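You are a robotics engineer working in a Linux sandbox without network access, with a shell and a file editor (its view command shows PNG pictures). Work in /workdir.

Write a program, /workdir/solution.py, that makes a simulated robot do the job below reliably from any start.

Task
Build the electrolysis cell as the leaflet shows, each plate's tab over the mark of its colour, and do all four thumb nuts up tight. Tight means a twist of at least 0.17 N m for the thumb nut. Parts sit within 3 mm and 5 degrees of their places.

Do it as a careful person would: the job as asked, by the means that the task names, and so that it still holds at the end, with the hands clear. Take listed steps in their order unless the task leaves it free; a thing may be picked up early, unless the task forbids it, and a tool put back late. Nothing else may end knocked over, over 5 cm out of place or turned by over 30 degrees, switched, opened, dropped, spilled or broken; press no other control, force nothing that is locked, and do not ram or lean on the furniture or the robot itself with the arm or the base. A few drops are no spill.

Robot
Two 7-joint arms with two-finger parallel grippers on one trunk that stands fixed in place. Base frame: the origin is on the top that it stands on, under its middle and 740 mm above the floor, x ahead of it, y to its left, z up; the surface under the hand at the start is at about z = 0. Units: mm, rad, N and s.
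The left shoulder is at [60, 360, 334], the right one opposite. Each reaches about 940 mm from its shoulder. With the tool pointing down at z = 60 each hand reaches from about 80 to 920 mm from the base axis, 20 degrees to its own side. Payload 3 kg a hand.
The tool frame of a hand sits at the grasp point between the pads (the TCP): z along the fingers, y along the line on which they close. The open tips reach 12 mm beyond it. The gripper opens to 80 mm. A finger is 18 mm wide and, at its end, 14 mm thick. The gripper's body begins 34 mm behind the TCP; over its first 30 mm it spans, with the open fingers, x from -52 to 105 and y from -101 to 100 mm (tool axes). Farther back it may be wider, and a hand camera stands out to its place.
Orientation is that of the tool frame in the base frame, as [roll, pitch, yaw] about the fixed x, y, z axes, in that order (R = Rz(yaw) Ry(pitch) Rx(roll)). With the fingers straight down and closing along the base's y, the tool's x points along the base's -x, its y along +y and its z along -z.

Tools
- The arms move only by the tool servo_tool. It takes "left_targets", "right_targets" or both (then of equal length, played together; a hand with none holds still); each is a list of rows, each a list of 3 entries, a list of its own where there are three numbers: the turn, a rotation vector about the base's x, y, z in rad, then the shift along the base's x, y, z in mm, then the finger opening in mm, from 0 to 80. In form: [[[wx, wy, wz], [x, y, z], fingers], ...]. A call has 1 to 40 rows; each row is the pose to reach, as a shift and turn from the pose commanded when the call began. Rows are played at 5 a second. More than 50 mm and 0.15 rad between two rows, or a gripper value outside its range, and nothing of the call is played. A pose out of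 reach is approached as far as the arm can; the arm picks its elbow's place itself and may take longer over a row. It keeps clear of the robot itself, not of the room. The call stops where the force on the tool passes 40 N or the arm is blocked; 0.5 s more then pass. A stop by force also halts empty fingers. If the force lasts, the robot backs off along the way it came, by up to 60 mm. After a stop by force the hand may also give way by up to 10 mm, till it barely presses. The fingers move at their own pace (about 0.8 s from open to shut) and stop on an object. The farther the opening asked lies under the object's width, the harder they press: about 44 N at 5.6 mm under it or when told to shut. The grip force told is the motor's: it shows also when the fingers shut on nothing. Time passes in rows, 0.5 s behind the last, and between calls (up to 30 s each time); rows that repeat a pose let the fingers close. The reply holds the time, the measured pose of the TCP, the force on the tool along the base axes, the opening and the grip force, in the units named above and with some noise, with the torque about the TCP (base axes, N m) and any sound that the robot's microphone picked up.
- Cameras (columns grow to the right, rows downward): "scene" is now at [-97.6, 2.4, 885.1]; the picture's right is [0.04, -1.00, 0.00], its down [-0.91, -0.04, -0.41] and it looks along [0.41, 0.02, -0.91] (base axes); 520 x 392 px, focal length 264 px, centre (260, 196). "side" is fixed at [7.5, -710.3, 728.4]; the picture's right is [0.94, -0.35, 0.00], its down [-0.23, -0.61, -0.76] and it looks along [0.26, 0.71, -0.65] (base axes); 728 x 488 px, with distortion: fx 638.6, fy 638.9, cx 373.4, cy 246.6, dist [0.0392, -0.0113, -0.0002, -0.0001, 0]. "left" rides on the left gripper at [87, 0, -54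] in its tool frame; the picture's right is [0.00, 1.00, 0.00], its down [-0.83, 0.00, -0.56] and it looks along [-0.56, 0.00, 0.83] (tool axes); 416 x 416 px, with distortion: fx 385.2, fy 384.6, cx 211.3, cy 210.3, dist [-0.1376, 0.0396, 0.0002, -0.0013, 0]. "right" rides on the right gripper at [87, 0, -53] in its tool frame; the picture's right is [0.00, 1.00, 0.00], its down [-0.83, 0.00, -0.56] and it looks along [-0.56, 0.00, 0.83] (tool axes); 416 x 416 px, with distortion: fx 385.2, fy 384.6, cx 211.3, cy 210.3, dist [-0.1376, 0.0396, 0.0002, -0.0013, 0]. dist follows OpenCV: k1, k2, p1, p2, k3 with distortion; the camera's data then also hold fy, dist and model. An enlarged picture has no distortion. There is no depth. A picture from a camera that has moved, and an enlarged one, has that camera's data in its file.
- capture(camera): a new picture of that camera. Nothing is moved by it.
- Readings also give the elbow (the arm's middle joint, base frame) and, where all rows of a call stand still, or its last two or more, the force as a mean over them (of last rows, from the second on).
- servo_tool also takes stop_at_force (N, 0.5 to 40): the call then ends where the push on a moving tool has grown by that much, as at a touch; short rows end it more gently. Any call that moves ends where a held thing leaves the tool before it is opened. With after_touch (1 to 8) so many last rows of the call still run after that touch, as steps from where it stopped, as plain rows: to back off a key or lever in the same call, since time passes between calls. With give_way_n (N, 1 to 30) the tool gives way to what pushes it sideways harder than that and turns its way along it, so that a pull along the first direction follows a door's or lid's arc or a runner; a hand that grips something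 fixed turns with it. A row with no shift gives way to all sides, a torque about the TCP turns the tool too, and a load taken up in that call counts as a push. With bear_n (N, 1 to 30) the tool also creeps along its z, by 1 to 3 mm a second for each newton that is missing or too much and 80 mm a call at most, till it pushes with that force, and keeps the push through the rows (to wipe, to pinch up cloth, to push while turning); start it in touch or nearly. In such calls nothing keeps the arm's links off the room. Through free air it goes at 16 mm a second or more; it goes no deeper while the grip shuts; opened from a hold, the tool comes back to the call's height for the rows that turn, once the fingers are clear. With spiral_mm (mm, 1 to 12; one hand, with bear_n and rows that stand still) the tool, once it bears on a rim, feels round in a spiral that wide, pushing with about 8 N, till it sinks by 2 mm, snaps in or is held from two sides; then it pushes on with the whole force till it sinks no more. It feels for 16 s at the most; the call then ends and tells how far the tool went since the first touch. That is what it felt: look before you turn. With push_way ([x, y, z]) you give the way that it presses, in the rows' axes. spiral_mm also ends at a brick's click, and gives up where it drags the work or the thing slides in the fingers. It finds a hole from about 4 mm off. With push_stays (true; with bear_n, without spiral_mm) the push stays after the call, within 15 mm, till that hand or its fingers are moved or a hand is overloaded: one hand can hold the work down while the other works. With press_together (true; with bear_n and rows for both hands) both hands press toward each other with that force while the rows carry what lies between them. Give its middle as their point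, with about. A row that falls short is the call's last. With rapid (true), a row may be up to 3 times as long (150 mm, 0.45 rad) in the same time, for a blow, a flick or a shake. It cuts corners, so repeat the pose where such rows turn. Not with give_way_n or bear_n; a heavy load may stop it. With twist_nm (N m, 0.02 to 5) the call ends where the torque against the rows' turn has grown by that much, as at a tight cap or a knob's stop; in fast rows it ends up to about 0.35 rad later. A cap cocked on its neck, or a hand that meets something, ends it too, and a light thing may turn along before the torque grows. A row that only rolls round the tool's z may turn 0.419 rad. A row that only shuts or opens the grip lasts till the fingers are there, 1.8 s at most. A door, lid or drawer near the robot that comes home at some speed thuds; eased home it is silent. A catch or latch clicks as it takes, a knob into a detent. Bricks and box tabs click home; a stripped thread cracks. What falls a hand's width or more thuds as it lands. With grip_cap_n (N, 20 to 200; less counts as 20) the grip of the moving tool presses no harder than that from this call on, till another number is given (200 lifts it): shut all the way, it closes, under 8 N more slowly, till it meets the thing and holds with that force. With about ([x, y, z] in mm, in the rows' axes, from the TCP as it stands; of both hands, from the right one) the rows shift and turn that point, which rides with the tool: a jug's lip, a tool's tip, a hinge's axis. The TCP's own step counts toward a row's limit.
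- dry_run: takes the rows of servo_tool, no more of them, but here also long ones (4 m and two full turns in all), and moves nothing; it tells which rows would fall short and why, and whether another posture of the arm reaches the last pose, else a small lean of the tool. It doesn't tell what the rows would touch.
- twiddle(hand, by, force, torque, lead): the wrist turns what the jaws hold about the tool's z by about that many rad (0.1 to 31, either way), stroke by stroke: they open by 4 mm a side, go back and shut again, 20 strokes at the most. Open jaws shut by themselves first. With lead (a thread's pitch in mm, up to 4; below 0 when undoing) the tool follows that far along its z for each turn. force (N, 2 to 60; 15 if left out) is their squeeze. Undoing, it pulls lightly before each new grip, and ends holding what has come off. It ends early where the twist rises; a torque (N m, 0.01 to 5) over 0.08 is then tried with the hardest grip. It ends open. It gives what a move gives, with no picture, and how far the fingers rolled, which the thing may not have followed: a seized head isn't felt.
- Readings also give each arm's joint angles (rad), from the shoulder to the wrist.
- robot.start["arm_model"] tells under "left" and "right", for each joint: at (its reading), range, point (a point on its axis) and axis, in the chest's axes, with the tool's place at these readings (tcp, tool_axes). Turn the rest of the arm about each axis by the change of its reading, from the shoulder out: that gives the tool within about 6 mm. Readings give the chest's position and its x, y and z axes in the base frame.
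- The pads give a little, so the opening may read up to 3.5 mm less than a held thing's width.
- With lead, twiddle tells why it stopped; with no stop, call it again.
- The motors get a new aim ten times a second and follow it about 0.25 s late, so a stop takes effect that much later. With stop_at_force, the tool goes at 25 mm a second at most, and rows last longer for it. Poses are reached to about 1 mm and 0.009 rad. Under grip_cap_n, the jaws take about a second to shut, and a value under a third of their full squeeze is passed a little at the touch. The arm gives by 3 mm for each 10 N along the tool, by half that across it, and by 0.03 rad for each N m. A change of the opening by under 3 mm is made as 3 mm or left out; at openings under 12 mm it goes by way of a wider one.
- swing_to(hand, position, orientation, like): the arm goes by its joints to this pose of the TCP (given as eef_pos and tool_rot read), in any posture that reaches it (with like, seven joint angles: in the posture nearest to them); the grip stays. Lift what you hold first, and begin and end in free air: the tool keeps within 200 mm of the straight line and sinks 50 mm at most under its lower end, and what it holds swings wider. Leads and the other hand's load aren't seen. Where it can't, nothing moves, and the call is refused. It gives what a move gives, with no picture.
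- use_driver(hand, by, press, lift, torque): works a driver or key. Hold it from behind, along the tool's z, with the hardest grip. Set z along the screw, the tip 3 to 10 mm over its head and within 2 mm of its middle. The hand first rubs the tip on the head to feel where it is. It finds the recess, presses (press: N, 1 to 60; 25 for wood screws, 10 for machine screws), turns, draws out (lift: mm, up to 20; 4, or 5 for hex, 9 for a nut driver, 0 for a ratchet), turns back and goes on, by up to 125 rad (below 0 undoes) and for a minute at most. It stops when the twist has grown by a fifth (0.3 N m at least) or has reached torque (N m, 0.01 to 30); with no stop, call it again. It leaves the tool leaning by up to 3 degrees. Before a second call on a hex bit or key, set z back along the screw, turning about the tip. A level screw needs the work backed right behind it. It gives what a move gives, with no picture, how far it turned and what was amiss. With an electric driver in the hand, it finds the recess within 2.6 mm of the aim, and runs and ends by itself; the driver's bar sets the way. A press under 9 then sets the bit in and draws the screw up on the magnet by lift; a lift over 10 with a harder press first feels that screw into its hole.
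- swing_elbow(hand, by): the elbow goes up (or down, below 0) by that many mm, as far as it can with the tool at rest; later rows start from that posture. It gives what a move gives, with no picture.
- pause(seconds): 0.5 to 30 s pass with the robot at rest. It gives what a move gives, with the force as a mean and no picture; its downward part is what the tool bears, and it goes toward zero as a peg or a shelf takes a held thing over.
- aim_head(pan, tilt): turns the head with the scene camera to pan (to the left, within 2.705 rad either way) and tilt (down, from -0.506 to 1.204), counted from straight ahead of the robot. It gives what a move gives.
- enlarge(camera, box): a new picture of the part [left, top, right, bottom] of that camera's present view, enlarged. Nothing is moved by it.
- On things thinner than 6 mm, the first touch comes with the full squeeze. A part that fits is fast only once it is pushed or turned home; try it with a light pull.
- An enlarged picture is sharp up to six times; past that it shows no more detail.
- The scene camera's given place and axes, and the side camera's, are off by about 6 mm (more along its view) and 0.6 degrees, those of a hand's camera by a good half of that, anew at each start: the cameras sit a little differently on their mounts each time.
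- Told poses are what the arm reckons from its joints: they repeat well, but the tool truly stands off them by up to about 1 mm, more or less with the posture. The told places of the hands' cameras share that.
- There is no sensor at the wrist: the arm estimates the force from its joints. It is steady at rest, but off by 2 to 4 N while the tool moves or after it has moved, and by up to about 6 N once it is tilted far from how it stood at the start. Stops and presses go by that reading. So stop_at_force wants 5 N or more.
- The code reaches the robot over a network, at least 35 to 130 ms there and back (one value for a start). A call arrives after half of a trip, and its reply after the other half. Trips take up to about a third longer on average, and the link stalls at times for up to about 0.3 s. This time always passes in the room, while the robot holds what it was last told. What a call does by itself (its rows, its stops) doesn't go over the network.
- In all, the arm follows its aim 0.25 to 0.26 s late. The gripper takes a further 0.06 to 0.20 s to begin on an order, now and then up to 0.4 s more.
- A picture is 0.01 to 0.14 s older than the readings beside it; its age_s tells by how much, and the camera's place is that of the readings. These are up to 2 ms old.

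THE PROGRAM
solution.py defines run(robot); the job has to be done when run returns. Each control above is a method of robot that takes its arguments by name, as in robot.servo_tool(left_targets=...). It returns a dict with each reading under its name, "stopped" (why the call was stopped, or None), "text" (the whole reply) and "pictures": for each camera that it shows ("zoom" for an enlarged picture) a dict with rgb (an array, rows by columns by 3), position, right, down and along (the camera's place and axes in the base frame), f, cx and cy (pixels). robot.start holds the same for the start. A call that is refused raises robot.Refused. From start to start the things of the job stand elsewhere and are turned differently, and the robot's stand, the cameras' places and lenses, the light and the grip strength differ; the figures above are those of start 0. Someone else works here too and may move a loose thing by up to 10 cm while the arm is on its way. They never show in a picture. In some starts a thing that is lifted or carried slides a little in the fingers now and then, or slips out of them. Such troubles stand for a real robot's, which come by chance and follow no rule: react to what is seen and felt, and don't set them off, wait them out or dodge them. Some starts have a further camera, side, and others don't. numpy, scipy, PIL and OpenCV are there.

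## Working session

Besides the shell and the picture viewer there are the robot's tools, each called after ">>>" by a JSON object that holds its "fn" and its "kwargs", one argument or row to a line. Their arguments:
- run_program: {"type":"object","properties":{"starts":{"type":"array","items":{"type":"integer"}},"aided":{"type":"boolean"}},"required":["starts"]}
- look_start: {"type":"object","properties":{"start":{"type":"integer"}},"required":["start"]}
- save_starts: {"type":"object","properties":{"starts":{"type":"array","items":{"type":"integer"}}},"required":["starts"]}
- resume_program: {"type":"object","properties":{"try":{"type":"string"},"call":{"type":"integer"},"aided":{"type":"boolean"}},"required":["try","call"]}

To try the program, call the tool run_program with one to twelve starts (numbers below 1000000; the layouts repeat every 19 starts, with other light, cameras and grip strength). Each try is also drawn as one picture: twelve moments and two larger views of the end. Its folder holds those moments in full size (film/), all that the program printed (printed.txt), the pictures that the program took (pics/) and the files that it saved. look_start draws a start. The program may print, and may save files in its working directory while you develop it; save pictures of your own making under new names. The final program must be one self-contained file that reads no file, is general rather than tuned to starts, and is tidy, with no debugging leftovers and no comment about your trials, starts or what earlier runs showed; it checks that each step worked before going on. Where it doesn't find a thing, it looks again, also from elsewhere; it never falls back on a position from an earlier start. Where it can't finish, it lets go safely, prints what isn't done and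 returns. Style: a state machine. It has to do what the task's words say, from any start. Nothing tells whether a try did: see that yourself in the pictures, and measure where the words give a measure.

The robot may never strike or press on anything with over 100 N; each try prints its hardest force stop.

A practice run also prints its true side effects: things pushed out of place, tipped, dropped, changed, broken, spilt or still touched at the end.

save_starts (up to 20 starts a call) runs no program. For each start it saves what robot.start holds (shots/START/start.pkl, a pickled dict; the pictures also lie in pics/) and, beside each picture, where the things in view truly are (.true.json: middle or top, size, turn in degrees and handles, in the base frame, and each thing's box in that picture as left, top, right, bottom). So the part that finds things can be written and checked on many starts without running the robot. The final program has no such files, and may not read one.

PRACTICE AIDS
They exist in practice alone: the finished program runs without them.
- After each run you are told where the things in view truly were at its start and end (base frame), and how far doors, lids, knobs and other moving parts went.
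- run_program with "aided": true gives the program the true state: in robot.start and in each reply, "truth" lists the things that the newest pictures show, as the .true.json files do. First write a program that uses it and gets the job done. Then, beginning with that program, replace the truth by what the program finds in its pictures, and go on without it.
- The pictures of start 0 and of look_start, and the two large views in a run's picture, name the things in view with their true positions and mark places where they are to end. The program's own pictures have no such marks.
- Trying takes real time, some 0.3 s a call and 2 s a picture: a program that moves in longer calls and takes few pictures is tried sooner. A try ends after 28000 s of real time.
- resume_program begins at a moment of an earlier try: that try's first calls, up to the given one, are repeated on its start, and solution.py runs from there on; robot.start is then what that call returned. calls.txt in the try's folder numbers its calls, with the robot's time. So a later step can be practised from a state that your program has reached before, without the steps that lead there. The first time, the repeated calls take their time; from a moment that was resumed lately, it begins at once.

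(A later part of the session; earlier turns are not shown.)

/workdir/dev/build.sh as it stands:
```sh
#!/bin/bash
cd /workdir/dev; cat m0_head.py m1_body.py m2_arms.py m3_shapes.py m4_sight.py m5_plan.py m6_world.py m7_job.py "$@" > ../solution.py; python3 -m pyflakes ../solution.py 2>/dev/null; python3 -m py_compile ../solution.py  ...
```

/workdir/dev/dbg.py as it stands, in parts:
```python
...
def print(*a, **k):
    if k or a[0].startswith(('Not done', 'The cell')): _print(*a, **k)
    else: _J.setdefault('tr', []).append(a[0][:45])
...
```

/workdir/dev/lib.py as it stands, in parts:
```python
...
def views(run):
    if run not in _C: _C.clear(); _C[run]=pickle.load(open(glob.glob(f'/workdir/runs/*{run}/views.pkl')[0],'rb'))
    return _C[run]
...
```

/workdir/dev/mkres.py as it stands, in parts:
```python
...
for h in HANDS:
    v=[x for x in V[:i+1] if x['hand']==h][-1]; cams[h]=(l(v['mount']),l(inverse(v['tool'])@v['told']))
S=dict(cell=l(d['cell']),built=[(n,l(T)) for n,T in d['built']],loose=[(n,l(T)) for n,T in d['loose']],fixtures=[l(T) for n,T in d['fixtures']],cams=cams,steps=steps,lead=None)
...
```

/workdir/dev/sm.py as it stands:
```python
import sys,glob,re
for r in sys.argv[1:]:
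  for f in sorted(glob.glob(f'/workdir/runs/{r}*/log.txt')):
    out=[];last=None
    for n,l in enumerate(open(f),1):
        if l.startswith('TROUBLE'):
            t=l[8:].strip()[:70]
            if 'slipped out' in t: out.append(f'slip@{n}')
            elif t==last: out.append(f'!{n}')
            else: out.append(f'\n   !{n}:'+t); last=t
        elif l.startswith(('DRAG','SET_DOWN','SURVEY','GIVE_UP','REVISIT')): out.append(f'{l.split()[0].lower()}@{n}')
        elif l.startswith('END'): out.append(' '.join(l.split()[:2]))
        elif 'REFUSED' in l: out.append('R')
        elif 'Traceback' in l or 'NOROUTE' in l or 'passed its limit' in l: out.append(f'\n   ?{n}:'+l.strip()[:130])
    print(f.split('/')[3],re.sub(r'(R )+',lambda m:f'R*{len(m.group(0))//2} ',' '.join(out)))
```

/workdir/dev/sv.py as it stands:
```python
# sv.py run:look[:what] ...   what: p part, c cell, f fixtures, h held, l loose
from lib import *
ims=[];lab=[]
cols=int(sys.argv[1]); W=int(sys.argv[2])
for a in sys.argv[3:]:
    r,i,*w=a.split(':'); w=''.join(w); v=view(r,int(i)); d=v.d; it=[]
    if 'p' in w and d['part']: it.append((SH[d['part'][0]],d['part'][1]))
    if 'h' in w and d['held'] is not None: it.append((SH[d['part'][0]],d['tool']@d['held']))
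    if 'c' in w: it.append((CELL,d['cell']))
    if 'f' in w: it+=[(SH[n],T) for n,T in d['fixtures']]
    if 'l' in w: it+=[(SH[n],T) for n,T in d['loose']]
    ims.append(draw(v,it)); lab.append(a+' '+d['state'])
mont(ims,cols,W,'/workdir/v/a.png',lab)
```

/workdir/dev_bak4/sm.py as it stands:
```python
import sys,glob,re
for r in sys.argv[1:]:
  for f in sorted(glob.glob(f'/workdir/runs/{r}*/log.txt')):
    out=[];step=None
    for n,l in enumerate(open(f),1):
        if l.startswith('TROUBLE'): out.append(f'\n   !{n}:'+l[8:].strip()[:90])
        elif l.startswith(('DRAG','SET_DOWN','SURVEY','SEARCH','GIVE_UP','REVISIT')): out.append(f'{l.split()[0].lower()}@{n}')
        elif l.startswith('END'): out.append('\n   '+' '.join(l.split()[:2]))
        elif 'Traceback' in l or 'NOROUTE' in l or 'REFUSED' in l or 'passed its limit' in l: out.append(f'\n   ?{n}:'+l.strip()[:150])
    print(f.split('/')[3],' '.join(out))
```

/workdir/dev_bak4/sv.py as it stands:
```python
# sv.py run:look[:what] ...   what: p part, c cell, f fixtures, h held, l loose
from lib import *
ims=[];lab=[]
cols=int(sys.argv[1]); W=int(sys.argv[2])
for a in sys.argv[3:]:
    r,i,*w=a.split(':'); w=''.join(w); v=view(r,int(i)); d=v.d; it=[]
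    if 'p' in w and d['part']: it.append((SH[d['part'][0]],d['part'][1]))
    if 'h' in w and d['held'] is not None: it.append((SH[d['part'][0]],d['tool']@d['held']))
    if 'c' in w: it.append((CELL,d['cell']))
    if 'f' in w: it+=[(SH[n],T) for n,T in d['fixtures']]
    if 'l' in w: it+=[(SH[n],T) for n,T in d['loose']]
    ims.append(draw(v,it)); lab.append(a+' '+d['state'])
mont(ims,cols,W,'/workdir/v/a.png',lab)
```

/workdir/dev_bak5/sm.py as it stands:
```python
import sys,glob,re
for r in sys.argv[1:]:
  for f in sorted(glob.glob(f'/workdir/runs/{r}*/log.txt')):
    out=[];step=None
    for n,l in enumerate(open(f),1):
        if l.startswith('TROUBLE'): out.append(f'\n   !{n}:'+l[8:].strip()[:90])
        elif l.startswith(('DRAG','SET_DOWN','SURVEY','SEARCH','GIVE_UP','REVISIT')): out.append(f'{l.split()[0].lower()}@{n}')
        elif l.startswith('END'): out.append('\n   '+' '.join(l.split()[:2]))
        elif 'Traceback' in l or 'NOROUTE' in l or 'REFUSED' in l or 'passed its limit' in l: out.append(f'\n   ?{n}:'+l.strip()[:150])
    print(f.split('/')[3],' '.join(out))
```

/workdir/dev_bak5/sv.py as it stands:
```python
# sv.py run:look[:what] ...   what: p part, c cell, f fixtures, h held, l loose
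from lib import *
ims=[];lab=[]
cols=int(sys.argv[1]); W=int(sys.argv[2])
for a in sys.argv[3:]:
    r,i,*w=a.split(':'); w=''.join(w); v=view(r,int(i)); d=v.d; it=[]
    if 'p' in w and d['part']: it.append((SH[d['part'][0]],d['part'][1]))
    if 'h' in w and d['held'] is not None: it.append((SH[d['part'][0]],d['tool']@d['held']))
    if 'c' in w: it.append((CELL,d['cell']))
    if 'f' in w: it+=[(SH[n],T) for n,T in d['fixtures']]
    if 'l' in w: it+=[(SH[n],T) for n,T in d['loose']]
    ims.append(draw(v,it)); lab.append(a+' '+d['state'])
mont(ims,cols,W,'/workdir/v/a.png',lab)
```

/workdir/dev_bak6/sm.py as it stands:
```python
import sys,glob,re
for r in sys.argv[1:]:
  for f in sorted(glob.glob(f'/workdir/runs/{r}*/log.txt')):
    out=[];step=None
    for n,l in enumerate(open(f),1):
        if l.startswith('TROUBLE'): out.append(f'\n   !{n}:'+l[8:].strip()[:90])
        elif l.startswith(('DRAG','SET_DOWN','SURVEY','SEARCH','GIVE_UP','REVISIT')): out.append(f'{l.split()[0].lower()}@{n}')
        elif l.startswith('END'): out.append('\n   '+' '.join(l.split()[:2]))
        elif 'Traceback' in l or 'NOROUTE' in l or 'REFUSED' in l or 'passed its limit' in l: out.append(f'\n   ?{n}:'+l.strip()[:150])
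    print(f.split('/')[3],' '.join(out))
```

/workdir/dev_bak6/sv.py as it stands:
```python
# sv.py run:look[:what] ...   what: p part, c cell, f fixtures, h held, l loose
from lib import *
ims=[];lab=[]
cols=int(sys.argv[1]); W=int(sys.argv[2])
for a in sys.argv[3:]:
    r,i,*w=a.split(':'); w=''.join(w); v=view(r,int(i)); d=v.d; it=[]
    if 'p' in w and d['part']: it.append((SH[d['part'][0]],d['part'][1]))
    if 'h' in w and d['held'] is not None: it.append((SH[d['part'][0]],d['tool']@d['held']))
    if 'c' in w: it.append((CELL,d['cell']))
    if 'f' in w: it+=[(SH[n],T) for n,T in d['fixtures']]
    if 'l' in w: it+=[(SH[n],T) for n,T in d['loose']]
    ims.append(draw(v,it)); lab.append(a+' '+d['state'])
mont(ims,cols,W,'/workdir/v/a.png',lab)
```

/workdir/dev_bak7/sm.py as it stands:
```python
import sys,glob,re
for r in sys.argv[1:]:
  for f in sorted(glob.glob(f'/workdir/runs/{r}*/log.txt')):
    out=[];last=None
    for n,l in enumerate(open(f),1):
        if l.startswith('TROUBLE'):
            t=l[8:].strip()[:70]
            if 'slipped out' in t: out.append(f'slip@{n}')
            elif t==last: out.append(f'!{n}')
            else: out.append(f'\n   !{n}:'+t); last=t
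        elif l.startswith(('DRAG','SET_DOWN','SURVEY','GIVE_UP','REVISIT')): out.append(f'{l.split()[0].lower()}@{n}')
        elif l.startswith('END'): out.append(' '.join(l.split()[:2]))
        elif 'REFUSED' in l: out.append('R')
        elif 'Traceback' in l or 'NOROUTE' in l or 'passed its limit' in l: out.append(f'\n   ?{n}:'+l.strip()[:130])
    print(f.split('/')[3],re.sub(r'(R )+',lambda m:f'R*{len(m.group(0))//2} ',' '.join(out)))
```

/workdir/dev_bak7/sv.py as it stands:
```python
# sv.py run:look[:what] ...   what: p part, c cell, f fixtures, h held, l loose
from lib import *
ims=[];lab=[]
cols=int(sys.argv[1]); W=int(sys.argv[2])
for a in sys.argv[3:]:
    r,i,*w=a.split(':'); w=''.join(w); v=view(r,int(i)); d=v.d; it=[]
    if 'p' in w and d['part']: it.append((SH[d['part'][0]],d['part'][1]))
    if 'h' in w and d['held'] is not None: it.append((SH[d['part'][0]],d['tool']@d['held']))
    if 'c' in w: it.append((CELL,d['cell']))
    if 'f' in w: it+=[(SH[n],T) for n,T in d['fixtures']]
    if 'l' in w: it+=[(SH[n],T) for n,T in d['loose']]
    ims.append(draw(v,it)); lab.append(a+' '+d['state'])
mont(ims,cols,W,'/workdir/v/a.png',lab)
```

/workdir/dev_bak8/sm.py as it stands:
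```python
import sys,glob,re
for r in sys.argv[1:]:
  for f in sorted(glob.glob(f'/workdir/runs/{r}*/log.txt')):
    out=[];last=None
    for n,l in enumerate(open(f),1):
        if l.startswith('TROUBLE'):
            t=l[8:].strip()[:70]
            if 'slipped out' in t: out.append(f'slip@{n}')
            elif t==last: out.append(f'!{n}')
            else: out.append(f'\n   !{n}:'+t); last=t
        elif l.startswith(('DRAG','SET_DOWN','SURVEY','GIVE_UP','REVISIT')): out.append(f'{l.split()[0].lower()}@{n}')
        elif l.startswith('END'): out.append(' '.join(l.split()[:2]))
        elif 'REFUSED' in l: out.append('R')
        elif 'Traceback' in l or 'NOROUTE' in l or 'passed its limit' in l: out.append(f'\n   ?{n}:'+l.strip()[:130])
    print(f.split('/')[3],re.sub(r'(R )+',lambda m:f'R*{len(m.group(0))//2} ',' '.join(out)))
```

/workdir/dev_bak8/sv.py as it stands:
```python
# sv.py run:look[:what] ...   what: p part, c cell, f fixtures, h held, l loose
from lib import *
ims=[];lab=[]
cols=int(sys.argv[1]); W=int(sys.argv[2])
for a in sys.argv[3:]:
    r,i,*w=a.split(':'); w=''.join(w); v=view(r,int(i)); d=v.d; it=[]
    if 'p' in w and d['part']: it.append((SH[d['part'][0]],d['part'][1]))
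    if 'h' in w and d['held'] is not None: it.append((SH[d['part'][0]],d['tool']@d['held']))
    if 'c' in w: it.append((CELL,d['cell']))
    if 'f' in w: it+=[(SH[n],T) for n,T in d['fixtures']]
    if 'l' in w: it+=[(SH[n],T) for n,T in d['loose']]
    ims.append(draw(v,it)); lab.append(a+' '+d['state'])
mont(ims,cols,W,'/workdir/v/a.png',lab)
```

```bash
cd /workdir/dev; grep -A12 "^DRAG" ../runs/046_start95/log.txt | cut -c1-300 | head -60; python3 sm.py 046
```

```text
DRAG gasket 4
  #11 324.0 servo r  [487.9 217.4  59.5] y-180 t0 w 0.0 g 1.3 F [-0.9, -0.7, -0.2] Mz -0.08  
  #12 325.3 servo r {'stop_at_force': 8.0} [488.1 217.3  40.5] y180 t0 w 0.0 g 1.1 F [-2.2, 0.1, 0.6] Mz 0.02  
  #13 326.5 servo r {'stop_at_force': 5.0} [487.7 217.2  29. ] y-180 t0 w 0.0 g 1.4 F [-1.4, -0.8, 0.5] Mz 0.0  
  #14 328.7 servo r {'stop_at_force': 5.0} [487.9 217.3  21.8] y-180 t0 w 0.0 g 1.2 F [-1.7, -0.1, 0.8] Mz 0.15  
  #15 332.5 servo r {'bear_n': 8.0, 'push_way': [0.0, 0.0, -1.0], 'stop_at_force': 22.0} [490.  242.1  21. ] y-180 t0 w 0.0 g 1.3 F [-1.4, -0.4, 1.3] Mz -0.05 stopped in row 17 (right hand): the force on the tool changed by as mu 
  #16 333.9 servo r  [490.2 241.6  65.2] y-180 t0 w 0.0 g 1.7 F [-2.3, -1.1, 0.0] Mz -0.24  
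  #17 335.1 servo r  [490.4 241.9  99.3] y-180 t0 w 0.0 g 1.4 F [-1.0, -1.9, -0.7] Mz -0.3  
  #18 336.1 servo r  [490.4 242.5 129.8] y-180 t0 w 0.0 g 1.2 F [-0.2, -0.6, 0.0] Mz -0.17  
  look 3 r
    locate gasket (473.2 237.7 12.8 y90 t20) 0.81  err[ 0.2 -0.3 -0.2] tt19
    best_fit sheet tray (360.3 270.0 -0.7 y-0 t0) 0.65 
CHOOSE gasket 4
--
DRAG gasket 4
  #87 462.3 servo l  [484.8 237.5  69.5] y150 t0 w 0.0 g 6.0 F [-1.2, 1.5, 0.6] Mz -0.05  
  #88 463.6 servo l {'stop_at_force': 8.0} [485.3 237.3  50.8] y150 t0 w 0.0 g 5.6 F [-0.3, 1.4, 1.2] Mz -0.04  
  #89 464.8 servo l {'stop_at_force': 5.0} [485.5 237.1  39.9] y150 t0 w 0.0 g 5.7 F [-0.7, 0.4, 0.4] Mz 0.03  
  #90 467.2 servo l {'stop_at_force': 5.0} [484.5 237.2  31.8] y150 t0 w 0.0 g 5.8 F [-0.9, 0.0, 0.7] Mz -0.01  
  #91 470.1 servo l {'bear_n': 8.0, 'push_way': [0.0, 0.0, -1.0], 'stop_at_force': 22.0} [494.5 241.2  18.1] y150 t0 w 0.0 g 5.9 F [-1.3, -0.7, 1.5] Mz -0.03 stopped in row 12 (left hand): the force on the tool changed by as muc 
  #92 471.5 servo l  [493.8 241.2  62.6] y150 t0 w 0.0 g 5.7 F [-0.2, 0.8, 0.2] Mz -0.28  
  #93 472.7 servo l  [493.4 241.3  97.4] y150 t0 w 0.0 g 5.4 F [-1.3, 0.6, 0.6] Mz -0.37  
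  #94 473.7 servo l  [492.4 241.2 129.5] y150 t0 w 0.0 g 6.1 F [-1.4, 0.9, 0.7] Mz -0.01  
  look 16 l
    locate gasket (477.1 240.2 16.7 y91 t24) 0.78  err[-4.9  2.2  4.7] tt23
    best_fit sheet tray (360.2 269.7 -0.7 y-0 t0) 0.44 
CHOOSE gasket 4
--
DRAG gasket 4
  #128 549.0 servo l  [475.9 237.9  71.3] y-180 t0 w 0.0 g 0.0 F [-1.5, 0.4, 0.8] Mz -0.17  
  #129 550.3 servo l {'stop_at_force': 8.0} [475.8 238.3  52.4] y180 t0 w 0.0 g 0.0 F [-1.1, 0.5, 1.9] Mz 0.3  
  #130 551.5 servo l {'stop_at_force': 5.0} [475.8 238.5  41.3] y180 t0 w 0.0 g 0.1 F [-1.0, 2.1, 0.2] Mz 0.0  
  #131 553.7 servo l {'stop_at_force': 5.0} [476.4 238.7  34. ] y180 t0 w 0.0 g 0.1 F [-0.6, 0.9, 1.9] Mz -0.09  
  #132 556.5 servo l {'bear_n': 8.0, 'push_way': [0.0, 0.0, -1.0], 'stop_at_force': 22.0} [482.  227.1  29.8] y180 t0 w 0.0 g 0.8 F [-1.6, 0.5, 1.4] Mz -0.18 stopped in row 12 (left hand): the force on the tool passed its limit  
  #133 557.9 servo l  [482.1 227.6  75.1] y180 t0 w 0.0 g 0.0 F [-0.9, 0.9, -0.2] Mz -0.05  
  #134 559.1 servo l  [482.2 227.4 109.6] y180 t0 w 0.0 g 0.1 F [-1.5, 0.3, 1.2] Mz 0.04  
  #135 559.9 servo l  [481.5 227.7 129.4] y180 t0 w 0.0 g 0.0 F [-1.6, 1.2, 0.6] Mz -0.2  
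  look 23 l
    locate gasket (476.9 237.9 16.7 y-90 t24) 0.80  err[-5.1 -0.1  4.7] tt23
    best_fit sheet tray (360.1 270.7 -0.7 y-0 t0) 0.44 
CHOOSE gasket 4
046_start95 drag@23 slip@55 slip@89 slip@126 drag@148 
   !182:grip the fingers do not hold the gasket drag@211 
   ?216:#132 556.5 servo l {'bear_n': 8.0, 'push_way': [0.0, 0.0, -1.0], 'stop_at_force': 22.0} [482.  227.1  29.8] y180 t0 w 0.0 g 0.8 F  END 619.7
```

```bash
cd /workdir/dev; sed -n 36,275p ../runs/046_start95/log.txt | grep -v "best_fit sheet\|best_fit leaf\|swing\|^CHOOSE\|^RECOVER" | cut -c1-170 | grep -v "w 6[0-9].[0-9] g 0.[0-9] F [^s]*$"
```

```text
   plan right (475.9 269.2 19.1 y179 t160) c3.1 w29.0 o39   part (473.3 237.7 12.6 y90 t20) held None cpu1
APPROACH gasket 4
  #21 340.0 servo r  [475.2 269.7 129.2] y179 t20 w 0.0 g 1.0 F [-2.1, -2.6, 0.0] Mz -0.22  
  look 4 r
    locate gasket (472.9 238.2 12.2 y90 t19) 0.82  err[-0.1  0.2 -0.8] tt19
  #24 343.6 servo r  [475.2 269.5 128.7] y179 t20 w 38.9 g 0.1 F [-2.2, -2.6, 0.0] Mz -0.22  
  #25 346.8 servo r {'stop_at_force': 12.0} [475.7 269.7  63.9] y179 t20 w 38.9 g 0.1 F [-0.4, -1.8, 0.9] Mz 0.04  
  look 5 r
    locate gasket (473.2 237.9 12.9 y90 t20) 0.76  err[ 0.2 -0.1 -0.1] tt19
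   plan right (476.0 269.3 19.0 y180 t160) c1.6 w29.0 o39   part (473.4 237.8 12.4 y90 t20) held None cpu3
GRIP gasket 4
  #28 350.1 servo r  [476.  269.8  54.4] y180 t20 w 38.9 g 0.1 F [-0.9, -2.3, 0.6] Mz -0.17  
  #29 351.4 servo r {'stop_at_force': 8.0} [476.1 269.2  35. ] y180 t20 w 38.9 g 0.1 F [-1.2, -1.7, 1.9] Mz -0.1  
  #30 353.0 servo r {'stop_at_force': 5.0} [476.5 269.2  19.1] y180 t20 w 38.9 g 0.0 F [-1.0, 0.0, 0.7] Mz -0.16  
  #31 354.4 servo r {'grip_cap_n': 20} [476.5 269.3  19.2] y180 t20 w 26.4 g 17.9 F [-1.2, 0.2, 1.0] Mz -0.16  
  #32 355.5 servo r  [476.6 269.3  33.8] y180 t20 w 26.4 g 17.2 F [-2.5, -1.1, 1.6] Mz -0.31  
  #33 357.0 servo r  [475.6 269.8  64.1] y180 t20 w 0.0 g 9.4 F [-2.5, -0.1, 0.8] Mz -0.1 stopped in row 3 (right hand): the held thing left the tool; the comma 
TROUBLE grip the part slipped out of the fingers
  #34 358.2 servo r  [475.8 269.6  63.9] y180 t20 w 37.0 g 0.1 F [-2.5, -0.1, 0.5] Mz -0.09  
  #35 359.4 servo r  [475.5 269.4  98.6] y180 t20 w 37.0 g 0.0 F [-1.4, -0.3, -0.6] Mz -0.23  
  #36 360.4 servo r  [474.7 269.8 130.2] y180 t20 w 37.0 g 0.1 F [-0.9, -1.2, 0.1] Mz -0.42  
   plan right (476.0 269.3 19.0 y180 t160) c1.6 w29.0 o39   part None held None cpu0
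SEARCH gasket 4
  #37 361.9 servo r  [451.5 238.4 170.1] y180 t0 w 37.0 g 0.1 F [0.5, 0.2, -0.1] Mz -0.25  
  look 6 r
    search gasket (476.0 234.1 12.0 y82 t20) 0.83  err[-0.   0.1 -1. ] tt19
    search gasket (469.9 170.4 10.9 y-88 t24) 0.16  err[ -6.1 -63.6  -2.1] tt19
    search gasket (481.1 170.9 -12.0 y76 t18) 0.15  err[  5.1 -63.1 -25. ] tt19
   plan left (482.3 265.3 20.0 y171 t160) c3.8 w29.0 o39   part (475.5 234.1 12.9 y82 t20) held None cpu1
APPROACH gasket 4
  look 7 l
    locate gasket (473.1 234.6 18.1 y82 t21) 0.81  err[-2.9  0.6  5.1] tt19
  #44 374.8 servo l  [482.9 267.  129.8] y171 t20 w 38.5 g 0.0 F [-1.0, 0.4, 1.3] Mz 0.02  
  #45 377.8 servo l {'stop_at_force': 12.0} [479.6 268.8  69.6] y171 t21 w 38.5 g 0.1 F [-2.0, 0.0, 1.1] Mz -0.09  
  look 8 l
    locate gasket (473.5 234.9 18.3 y82 t21) 0.77  err[-2.5  0.9  5.3] tt19
   plan left (479.7 266.4 24.5 y171 t159) c3.1 w29.0 o39   part (473.0 235.3 19.4 y82 t21) held None cpu3
GRIP gasket 4
  #48 381.1 servo l  [479.9 267.6  59.2] y171 t21 w 38.5 g 0.1 F [-1.6, 1.4, 1.4] Mz -0.13  
  #49 382.4 servo l {'stop_at_force': 8.0} [479.8 267.6  40. ] y171 t21 w 38.5 g 0.1 F [-2.1, 0.9, 1.6] Mz 0.11  
  #50 383.2 servo l  [479.8 267.5  40.3] y171 t21 w 38.5 g 0.1 F [-2.0, 0.9, 1.7] Mz 0.1  
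  #51 384.6 servo l {'stop_at_force': 5.0} [479.2 266.7  25.1] y171 t21 w 38.5 g 0.1 F [-1.3, 2.5, 0.8] Mz 0.11  
  #52 386.0 servo l {'grip_cap_n': 20} [479.2 266.3  25.2] y171 t21 w 26.2 g 17.7 F [-1.2, 1.6, 2.4] Mz 0.06  
  #53 386.7 servo l  [479.8 267.2  32.9] y171 t21 w 10.3 g 0.1 F [-0.9, 0.5, 1.0] Mz -0.19 stopped in row 2 (left hand): the held thing left the tool; the comman 
TROUBLE grip the part slipped out of the fingers
  #54 387.7 servo l  [479.7 267.1  32.9] y171 t21 w 36.7 g 0.0 F [-0.9, 1.0, 1.5] Mz -0.21  
  #55 388.9 servo l  [479.2 266.8  68.3] y171 t21 w 36.7 g 0.0 F [-1.6, 1.3, 0.0] Mz -0.12  
  #56 390.1 servo l  [478.7 267.7 130.3] y171 t21 w 36.7 g 0.1 F [-0.6, 1.6, 0.6] Mz -0.02  
   plan left (479.7 266.4 24.5 y171 t159) c3.1 w29.0 o39   part None held None cpu0
SEARCH gasket 4
  look 9 l
    search gasket (474.2 239.6 16.7 y82 t20) 0.85  err[-1.8  4.6  3.7] tt19
    search gasket (471.7 222.2 1.4 y82 t2) 0.40  err[ -4.3 -12.8 -11.6] tt19
    search gasket (464.3 169.9 1.8 y82 t13) 0.17  err[-11.7 -65.1 -11.2] tt19
   plan left (469.8 210.0 30.4 y172 t178) c3.7 w29.0 o39   part (474.2 240.7 19.1 y82 t20) held None cpu1
APPROACH gasket 4
  look 10 l
    locate gasket (470.5 235.9 17.1 y82 t20) 0.82  err[-5.5  0.9  4.1] tt19
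  look 11 l
    locate gasket (479.2 235.0 16.1 y82 t18) 0.81  err[3.2 0.  3.1] tt19
  #66 410.4 servo l  [478.9 269.3 130.1] y-9 t12 w 39.6 g 0.0 F [-0.7, 0.5, 1.5] Mz -0.02  
  #67 413.5 servo l {'stop_at_force': 12.0} [486.4 269.2  66.2] y-9 t18 w 39.6 g 0.1 F [-1.4, 0.9, 0.5] Mz -0.04  
  look 12 l
    locate gasket (480.1 234.3 16.0 y82 t18) 0.72  err[ 4.1 -0.7  3. ] tt19
   plan left (487.6 265.6 22.0 y-9 t162) c1.1 w29.0 o39   part (480.9 234.5 16.6 y82 t18) held None cpu5
GRIP gasket 4
  #70 416.9 servo l  [487.7 266.7  56.6] y-9 t18 w 39.6 g 0.1 F [-0.6, 1.0, 1.4] Mz 0.0  
  #71 418.2 servo l {'stop_at_force': 8.0} [487.6 266.3  37.7] y-9 t18 w 39.6 g 0.1 F [-1.7, 1.7, 0.2] Mz -0.02  
  #72 419.6 servo l {'stop_at_force': 5.0} [487.9 265.7  22.1] y-9 t18 w 39.6 g 0.0 F [-1.6, 0.4, 1.6] Mz -0.19  
  #73 420.8 servo l {'grip_cap_n': 20} [487.9 265.5  22.4] y-9 t18 w 12.5 g 0.1 F [-1.6, 0.6, 1.6] Mz -0.2 stopped in row 1 (left hand): the held thing left the tool; the
TROUBLE grip the part slipped out of the fingers
  #74 421.8 servo l  [488.  265.5  22.3] y-9 t18 w 20.9 g 0.1 F [-1.4, 0.8, 1.6] Mz -0.18  
  #75 422.9 servo l  [487.8 264.6  57.7] y-9 t18 w 20.9 g 0.0 F [-0.9, 0.6, 0.9] Mz -0.15  
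  #76 424.1 servo l  [486.9 264.5 130.2] y-9 t18 w 20.9 g 0.1 F [-2.1, 1.3, 0.6] Mz 0.01  
   plan left (497.5 232.1 28.3 y180 t180) c10.1 w0.0 o0  [30.  0.  0.] part (480.9 234.5 16.6 y82 t18) held None cpu6
APPROACH gasket 4
  look 13 l
    locate gasket (469.5 235.0 17.4 y84 t20) 0.80  err[-5.5  0.   4.4] tt19
  #80 443.4 servo l  [470.7 234.9 143.9] y150 t0 w 20.9 g 0.0 F [-1.3, -0.5, 1.3] Mz 0.02  
  look 14 l
    locate gasket (470.3 237.3 17.1 y84 t21) 0.81  err[-4.7  2.3  4.1] tt19
  #83 451.7 servo l  [470.9 234.9 143.9] y150 t0 w 0.0 g 5.6 F [-1.2, -0.7, 1.2] Mz 0.01  
  #84 454.9 servo l {'stop_at_force': 12.0} [471.  236.3  79. ] y150 t0 w 0.0 g 5.8 F [-0.6, 1.0, 0.0] Mz 0.14  
  look 15 l
    locate gasket (470.7 237.5 17.3 y84 t21) 0.79  err[-4.3  2.5  4.3] tt19
   plan left (485.0 237.2 34.8 y150 t180) c8.2 w0.0 o0  [95.3 55.   0. ] part (468.3 238.9 21.0 y84 t21) held None cpu17
DRAG gasket 4
  #87 462.3 servo l  [484.8 237.5  69.5] y150 t0 w 0.0 g 6.0 F [-1.2, 1.5, 0.6] Mz -0.05  
  #88 463.6 servo l {'stop_at_force': 8.0} [485.3 237.3  50.8] y150 t0 w 0.0 g 5.6 F [-0.3, 1.4, 1.2] Mz -0.04  
  #89 464.8 servo l {'stop_at_force': 5.0} [485.5 237.1  39.9] y150 t0 w 0.0 g 5.7 F [-0.7, 0.4, 0.4] Mz 0.03  
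  #90 467.2 servo l {'stop_at_force': 5.0} [484.5 237.2  31.8] y150 t0 w 0.0 g 5.8 F [-0.9, 0.0, 0.7] Mz -0.01  
  #91 470.1 servo l {'bear_n': 8.0, 'push_way': [0.0, 0.0, -1.0], 'stop_at_force': 22.0} [494.5 241.2  18.1] y150 t0 w 0.0 g 5.9 F [-1.3, -0.7, 1.5] Mz -0.03 stopped in r
  #92 471.5 servo l  [493.8 241.2  62.6] y150 t0 w 0.0 g 5.7 F [-0.2, 0.8, 0.2] Mz -0.28  
  #93 472.7 servo l  [493.4 241.3  97.4] y150 t0 w 0.0 g 5.4 F [-1.3, 0.6, 0.6] Mz -0.37  
  #94 473.7 servo l  [492.4 241.2 129.5] y150 t0 w 0.0 g 6.1 F [-1.4, 0.9, 0.7] Mz -0.01  
  look 16 l
    locate gasket (477.1 240.2 16.7 y91 t24) 0.78  err[-4.9  2.2  4.7] tt23
   plan left (478.6 209.1 29.4 y-180 t169) c3.8 w29.0 o39 floor  part (476.6 240.5 17.9 y91 t24) held None cpu1
APPROACH gasket 4
  #97 477.6 servo l  [478.4 209.1 139.2] y-180 t12 w 0.0 g 6.1 F [-1.0, 0.6, 1.0] Mz -0.2  
  look 17 l
    locate gasket (477.6 238.3 16.9 y91 t24) 0.79  err[-4.4  0.3  4.9] tt23
  #100 481.3 servo l  [478.7 209.3 139.3] y-180 t12 w 38.9 g 0.1 F [-1.0, 0.7, 0.9] Mz -0.19  
  #101 484.5 servo l {'stop_at_force': 12.0} [479.6 206.4  74. ] y-179 t12 w 38.9 g 0.1 F [-1.3, 0.7, 1.1] Mz -0.19  
  look 18 l
    locate gasket (478.0 238.7 17.5 y91 t24) 0.78  err[-4.   0.7  5.5] tt23
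   plan left (480.2 207.3 29.2 y-179 t169) c2.3 w29.0 o39 floor  part (478.1 238.7 17.3 y91 t24) held None cpu3
GRIP gasket 4
  #104 487.8 servo l  [480.1 207.7  64.2] y-179 t12 w 38.9 g 0.0 F [-1.1, 0.7, 0.1] Mz -0.08  
  #105 489.1 servo l {'stop_at_force': 8.0} [480.2 207.7  45.4] y-179 t11 w 38.9 g 0.0 F [-1.3, 0.1, 0.7] Mz 0.0  
  #106 490.4 servo l {'stop_at_force': 5.0} [480.1 207.7  34.2] y-179 t11 w 38.9 g 0.0 F [-1.3, 0.8, 0.9] Mz -0.26  
  #107 492.6 servo l {'stop_at_force': 5.0} [480.4 206.7  25.6] y-179 t11 w 38.9 g 0.1 F [-1.3, 0.7, 0.3] Mz -0.11  
  #108 498.2 servo l {'grip_cap_n': 20} [480.3 209.   25.9] y-179 t11 w 32.3 g 18.1 F [-2.2, 6.8, 1.6] Mz -0.18  
  #109 500.1 servo l  [480.1 206.7  41.1] y-179 t11 w 5.1 g 0.0 F [-1.0, 1.4, 0.6] Mz -0.17  
  #110 501.2 servo l  [480.1 207.8  70.9] y-179 t11 w 0.0 g 10.2 F [-0.8, 0.9, 0.4] Mz -0.14  
  #111 502.6 servo l  [480.1 207.5 138.8] y-179 t11 w 0.0 g 10.3 F [-0.6, 0.9, 0.8] Mz 0.06  
TROUBLE grip the fingers do not hold the gasket
  #112 503.8 servo l  [480.2 207.7 138.8] y-179 t11 w 37.0 g 0.1 F [-0.9, 1.1, 1.4] Mz 0.09  
   plan left (480.2 207.3 29.2 y-179 t169) c2.3 w29.0 o39 floor  part None held None cpu0
SEARCH gasket 4
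  look 19 r
    search gasket (481.8 237.8 11.6 y-91 t21) 0.84  err[-0.2 -0.2 -0.4] tt23
    search gasket (474.8 172.5 4.1 y81 t12) 0.10  err[ -7.2 -65.5  -7.9] tt23
   plan left (498.7 237.6 23.8 y180 t180) c10.2 w0.0 o0  [26. 15.  0.] part (481.9 237.8 12.4 y-91 t21) held None cpu6
APPROACH gasket 4
  look 20 l
    locate gasket (476.5 237.8 16.6 y-90 t24) 0.79  err[-5.5 -0.2  4.6] tt23
  #121 529.5 servo l  [475.8 237.8 146.3] y-180 t0 w 37.0 g 0.0 F [-1.5, 0.7, 0.8] Mz -0.19  
  look 21 l
    locate gasket (476.8 237.7 16.5 y-90 t24) 0.81  err[-5.2 -0.3  4.5] tt23
  #124 538.3 servo l  [475.7 237.8 146.4] y-180 t0 w 0.0 g 0.0 F [-1.4, 0.7, 0.7] Mz -0.19  
  #125 541.5 servo l {'stop_at_force': 12.0} [475.6 238.   81.8] y-180 t0 w 0.0 g 0.0 F [-0.5, 0.6, 0.6] Mz 0.01  
  look 22 l
    locate gasket (477.0 238.2 16.7 y-90 t24) 0.80  err[-5.   0.2  4.7] tt23
   plan left (475.9 238.2 36.5 y180 t180) c8.2 w0.0 o0  [ 30. -52.   0.] part (475.9 238.2 18.3 y-90 t24) held None cpu17
DRAG gasket 4
  #128 549.0 servo l  [475.9 237.9  71.3] y-180 t0 w 0.0 g 0.0 F [-1.5, 0.4, 0.8] Mz -0.17  
  #129 550.3 servo l {'stop_at_force': 8.0} [475.8 238.3  52.4] y180 t0 w 0.0 g 0.0 F [-1.1, 0.5, 1.9] Mz 0.3  
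  #130 551.5 servo l {'stop_at_force': 5.0} [475.8 238.5  41.3] y180 t0 w 0.0 g 0.1 F [-1.0, 2.1, 0.2] Mz 0.0  
  #131 553.7 servo l {'stop_at_force': 5.0} [476.4 238.7  34. ] y180 t0 w 0.0 g 0.1 F [-0.6, 0.9, 1.9] Mz -0.09  
  #132 556.5 servo l {'bear_n': 8.0, 'push_way': [0.0, 0.0, -1.0], 'stop_at_force': 22.0} [482.  227.1  29.8] y180 t0 w 0.0 g 0.8 F [-1.6, 0.5, 1.4] Mz -0.18 stopped in r
  #133 557.9 servo l  [482.1 227.6  75.1] y180 t0 w 0.0 g 0.0 F [-0.9, 0.9, -0.2] Mz -0.05  
  #134 559.1 servo l  [482.2 227.4 109.6] y180 t0 w 0.0 g 0.1 F [-1.5, 0.3, 1.2] Mz 0.04  
  #135 559.9 servo l  [481.5 227.7 129.4] y180 t0 w 0.0 g 0.0 F [-1.6, 1.2, 0.6] Mz -0.2  
  look 23 l
    locate gasket (476.9 237.9 16.7 y-90 t24) 0.80  err[-5.1 -0.1  4.7] tt23
   plan right (477.6 206.3 29.6 y180 t169) c6.5 w29.0 o39 floor  part (476.1 237.8 18.2 y-90 t24) held None cpu1
APPROACH gasket 4
  look 24 r
    locate gasket (481.7 237.8 11.5 y-90 t23) 0.82  err[-0.3 -0.2 -0.5] tt23
  look 25 r
    locate gasket (481.2 237.8 11.1 y-90 t21) 0.84  err[-0.8 -0.2 -0.9] tt23
  #145 580.1 servo r  [483.2 268.7 130.9] y-1 t12 w 40.0 g 0.0 F [-1.7, -1.1, -0.2] Mz -0.22  
  #146 583.3 servo r {'stop_at_force': 12.0} [483.  269.7  65.1] y-0 t12 w 40.0 g 0.1 F [-2.3, -1.4, 1.5] Mz 0.22  
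  look 26 r
    locate gasket (481.5 237.8 12.0 y-91 t22) 0.82  err[-0.5 -0.2 -0. ] tt23
   plan right (483.3 269.2 19.9 y-1 t169) c5.9 w29.0 o39   part (481.4 237.7 11.9 y-91 t22) held None cpu5
GRIP gasket 4
  #149 586.6 servo r  [482.9 268.1  54.2] y-1 t11 w 40.0 g 0.1 F [-2.4, -0.4, 1.0] Mz 0.05  
  #150 587.9 servo r {'stop_at_force': 8.0} [483.1 269.5  36.5] y-1 t11 w 40.0 g 0.0 F [-2.2, -1.5, 2.0] Mz 0.12  
  #151 588.7 servo r  [483.  268.9  35.3] y-1 t12 w 40.0 g 0.1 F [-1.7, -1.0, 2.3] Mz 0.04  
  #152 589.5 servo r  [483.3 268.9  35.6] y-1 t12 w 40.0 g 0.0 F [-1.5, -1.1, 2.4] Mz 0.04  
  #153 590.9 servo r {'stop_at_force': 5.0} [483.4 269.7  20. ] y-1 t12 w 40.0 g 0.1 F [-0.9, 0.1, 1.3] Mz 0.03  
  #154 592.2 servo r {'grip_cap_n': 20} [483.3 269.7  19.6] y-0 t12 w 26.4 g 18.0 F [-0.9, 0.3, 1.1] Mz 0.02  
  #155 593.6 servo r  [482.9 269.6  35. ] y-1 t12 w 26.4 g 18.2 F [0.5, -0.2, 1.7] Mz -0.27  
  #156 594.8 servo r  [483.3 269.2  64.3] y-1 t12 w 26.4 g 17.9 F [0.1, -1.9, -0.2] Mz -0.3  
  #157 596.0 servo r  [482.6 268.4 128.9] y-1 t12 w 26.4 g 17.7 F [0.0, -1.6, 0.8] Mz -0.25  
CARRY gasket 4
  look 27 r
    best_fit gasket (480.8 236.0 120.9 y-91 t20) 0.60  err[-1.2  0.  -1.1] tt22
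    best_fit gasket (483.1 238.3 122.7 y-91 t20) 0.52  err[1.1 2.3 0.7] tt22
   plan right (266.6 35.5 57.3 y-63 t172) c0.8 w29.0 o0   part (481.4 237.7 11.9 y-91 t22) held (-0.1 32.5 8.9 y91 t172) cpu0
ALIGN gasket 4
  look 28 r
    best_fit gasket (238.6 18.0 134.6 y-153 t3) 0.60  err[-0.4 -0.  -1.4] tt4
    best_fit gasket (241.6 17.2 136.8 y-154 t1) 0.53  err[ 2.6 -0.8  0.8] tt4
    best_fit cell base (238.0 19.5 0.1 y27 t0) 0.70  err[ 0.  -0.5  0.1] tt0
    fit cell base (238.0 19.4 0.1 y27 t0) 0.70  err[ 0.  -0.6  0.1] tt0
  #163 603.4 servo r  [266.   36.8 105.3] y-63 t11 w 26.2 g 17.2 F [-1.0, -0.7, 1.0] Mz -0.02  
  #164 605.0 servo r {'stop_at_force': 8.0} [265.9  36.8  80.9] y-63 t11 w 26.2 g 17.4 F [-1.8, -1.0, 0.4] Mz -0.01  
  look 29 r
    best_fit gasket (237.7 19.3 69.6 y-153 t2) 0.62  err[-0.3  0.3 -0.4] tt3
    best_fit gasket (241.1 17.5 71.5 y-154 t5) 0.51  err[ 3.1 -1.5  1.5] tt3
    best_fit cell base (238.1 19.0 0.0 y27 t0) 0.70  err[ 0.1 -1.   0. ] tt0
    fit cell base (238.1 19.0 0.0 y27 t0) 0.70  err[ 0.1 -1.   0. ] tt0
  #167 607.5 servo r {'stop_at_force': 8.0} [265.8  37.   79.7] y-63 t12 w 26.2 g 17.2 F [-2.0, -1.2, 0.3] Mz 0.03  
  look 30 r
    best_fit gasket (237.9 19.5 68.3 y-153 t2) 0.62  err[-0.1  0.5 -0.7] tt1
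```

```bash
cd /workdir/dev; python3 sv.py 4 390 046_start95:3 046_start95:5 046_start95:8 046_start95:11 046_start95:15 046_start95:16 046_start95:18 046_start95:22 046_start95:23 046_start95:25 046_start95:26 046_start95:27
```

```text
(no output)
```

View /workdir/v/a.png

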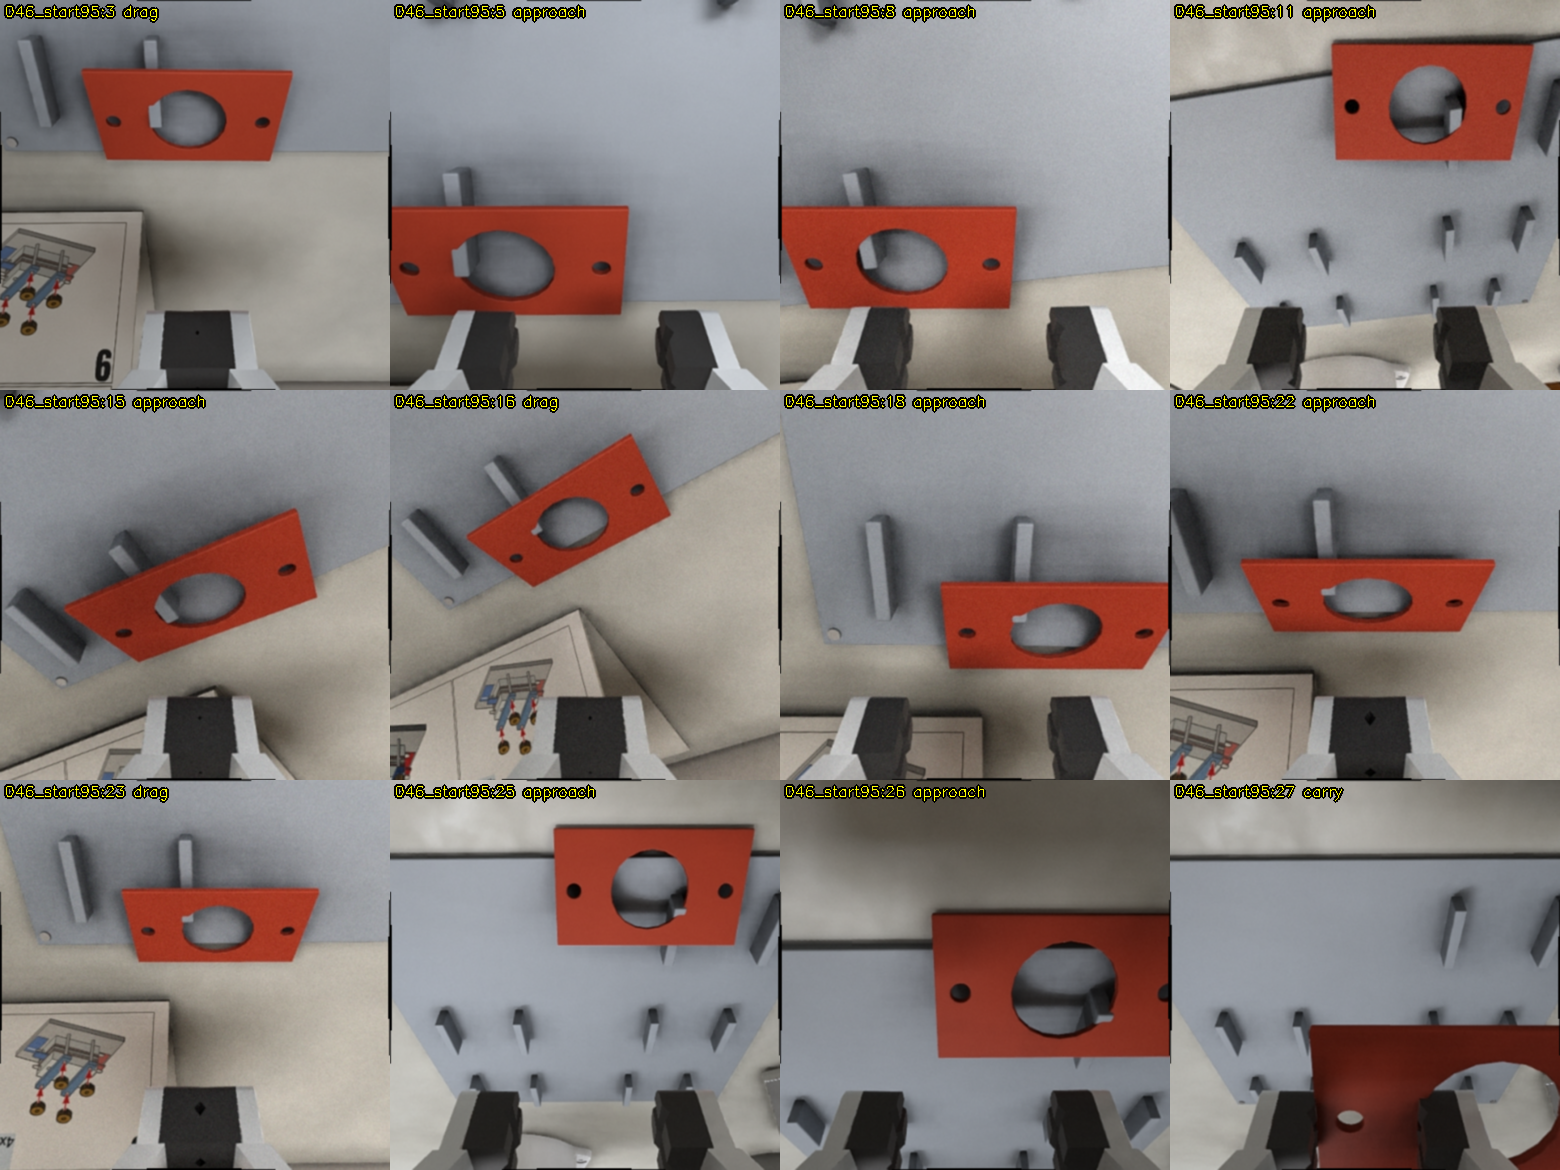

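```bash
cd /workdir/dev; sed -i "s/v=\[x for x in V\[:i+1\] if x\['hand'\]==h\]\[-1\]/v=[x for x in V if x['hand']==h][-1]/" mkres.py; grep -n "v=\[x" mkres.py; python3 - <<'E'
from lib import *
V=views('044_start95')
for i,d in enumerate(V[:38]):
    if d['hand']=='left': print(i,d['state'],d['mount'][:3,3])
print(V[49]['mount'][:3,3])
E
python3 mkres.py 044_start113 29 1 205,320,10 && ./build.sh dbg.py res.py
```

```text
10:    v=[x for x in V if x['hand']==h][-1]; cams[h]=(l(v['mount']),l(inverse(v['tool'])@v['told']))
0 calibrate [0. 0. 0.]
1 calibrate [0. 0. 0.]
2 calibrate [0. 0. 0.]
3 calibrate [0. 0. 0.]
[-1.02 -0.99  6.43]
call 179 search 3
2566 ../solution.py
```

>>> {"fn": "resume_program", "kwargs": {
  "try": "044_start113",
  "call": 179,
  "aided": true
}}

```text
start 113: the program ran to its end; ended at 463 s after 91 calls; force stops 0; side effects: none; picture: runs/047_start113/film.png
truly, at the start (base frame, mm): cell base middle [166.0, 77.0, 40.0], turned -105.0 degrees; cell gasket middle [214.0, 453.0, 20.0], turned -90.0 degrees; anode plate middle [311.0, 314.0, 20.0], turned -110.0 degrees; membrane frame middle [298.0, 443.0, 20.0], turned -85.0 degrees; cathode plate middle [207.0, 309.0, 20.0], turned -94.0 degrees; cell gasket middle [403.0, 324.0, 14.0], turned -91.0 degrees; top cell block middle [200.0, -163.0, 9.0], turned 127.0 degrees; clamp bar middle [340.0, -95.0, 18.0], turned -89.0 degrees; clamp bar middle [356.0, -154.0, 18.0], turned -96.0 degrees; thumb nut middle [427.0, 63.0, 8.0], turned -38.0 degrees; thumb nut middle [340.0, -236.0, 12.0], turned 55.0 degrees; thumb nut middle [280.0, 69.0, 8.0], turned 165.0 degrees; thumb nut middle [298.0, -6.0, 8.0], turned -131.0 degrees; leaflet middle [579.0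, 100.0, 133.0], turned -90.0 degrees
truly, at the end (base frame, mm): cell base middle [166.0, 77.0, 40.0], turned -105.0 degrees; cell gasket middle [167.0, 76.0, 32.0], turned -105.0 degrees; anode plate middle [169.0, 88.0, 35.0], turned -105.0 degrees; membrane frame middle [167.0, 76.0, 38.0], turned 75.0 degrees; cathode plate middle [164.0, 65.0, 42.0], turned -106.0 degrees; cell gasket middle [403.0, 324.0, 14.0], turned -91.0 degrees; top cell block middle [200.0, -163.0, 9.0], turned 127.0 degrees; clamp bar middle [340.0, -95.0, 18.0], turned -89.0 degrees; clamp bar middle [356.0, -154.0, 18.0], turned -96.0 degrees; thumb nut middle [427.0, 63.0, 8.0], turned -38.0 degrees; thumb nut middle [340.0, -236.0, 12.0], turned 55.0 degrees; thumb nut middle [280.0, 69.0, 8.0], turned 165.0 degrees; thumb nut middle [298.0, -6.0, 8.0], turned -131.0 degrees; leaflet middle [579.0, 100.0, 133.0], turned -90.0 degrees
Not done: gasket not on; top block not on; clamp bar not on; clamp bar not on; thumb nut not on; thumb nut not on; thumb nut not on; thumb nut not on; thumb nuts not all tight
```

```bash
cd /workdir/dev; grep "locate cath\|search cath\|plan \|bear_n\|TROUBLE" ../runs/047_start113/log.txt | cut -c1-220 | head -40; python3 sm.py 047; python3 mkres.py 044_start89 22 1 && ./build.sh dbg.py res.py
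```

```text
    search cathode plate (202.5 326.8 11.3 y-95 t4) 0.72  err[-5.3  5.9 -8.7] tt0
    search cathode plate (197.5 205.7 16.6 y86 t3) 0.39  err[ -10.4 -115.3   -3.4] tt0
   plan left (222.9 361.4 28.6 y-120 t131) c17.5 w0.0 o0  [ 10.  -17.3   0. ] part (201.7 328.3 9.6 y-95 t4) held None cpu18
    locate cathode plate (207.8 319.9 17.9 y-94 t1) 0.71  err[-0.1 -1.1 -2.1] tt0
    locate cathode plate (204.6 320.8 16.7 y-94 t2) 0.77  err[-3.2 -0.2 -3.3] tt0
    locate cathode plate (206.2 320.4 19.0 y-94 t3) 0.70  err[-1.7 -0.6 -1. ] tt0
    locate cathode plate (206.8 320.3 19.3 y-94 t0) 0.75  err[-1.1 -0.7 -0.7] tt0
   plan right (219.2 319.1 35.9 y-0 t163) c10.0 w0.0 o0  [ 15. -26.   0.] part (207.5 320.3 19.8 y-94 t0) held None cpu35
  #27 374.5 servo r {'bear_n': 8.0, 'push_way': [0.0, 0.0, -1.0], 'stop_at_force': 22.0} [235.  293.9  33.8] y-0 t17 w 0.0 g 27.2 F [0.3, 3.7, 4.6] Mz 0.15  
    locate cathode plate (220.4 297.8 18.9 y-95 t3) 0.71  err[-2.7 -0.2 -1.1] tt0
   plan right (218.8 267.9 25.8 y85 t153) c14.6 w56.0 o66   part (221.2 297.7 20.0 y-95 t0) held None cpu1
    locate cathode plate (221.7 297.9 19.0 y-95 t1) 0.82  err[-1.3 -0.1 -1. ] tt0
    locate cathode plate (221.9 297.9 18.8 y-95 t1) 0.83  err[-1.1 -0.1 -1.2] tt0
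   plan right (219.4 268.2 25.6 y85 t153) c12.8 w56.0 o66   part (221.9 298.0 19.8 y-95 t0) held None cpu2
   plan right (219.4 268.2 25.6 y85 t153) c12.8 w56.0 o66   part (221.9 298.0 19.8 y-95 t0) held (24.2 0.1 20.0 y180 t151) cpu0
    locate cathode plate (329.3 175.3 0.1 y180 t1) 0.82  err[-0.7  0.3 -1.9] tt0
   plan right (329.6 175.3 12.7 y-0 t180) c2.4 w56.0 o66 floor  part (329.6 175.3 1.5 y180 t0) held None cpu1
    locate cathode plate (328.0 175.2 -0.4 y180 t0) 0.78  err[-2.   0.2 -2.4] tt0
    locate cathode plate (327.7 175.2 0.5 y180 t0) 0.78  err[-2.3  0.2 -1.5] tt0
   plan right (328.5 175.2 12.7 y-0 t180) c0.6 w56.0 o66 floor  part (328.5 175.2 1.5 y180 t0) held None cpu3
   plan right (166.7 76.2 52.9 y75 t180) c0.3 w56.0 o0   part (328.5 175.2 1.5 y180 t0) held (0.3 -0.1 11.4 y180 t180) cpu0
   plan right (165.9 76.6 52.9 y75 t180) c-1.5 w56.0 o0   part (328.5 175.2 1.5 y180 t0) held (0.2 -0.2 11.4 y180 t180) cpu1
047_start113 drag@34 set_down@71 END 462.9
call 116 approach 2
2566 ../solution.py
```

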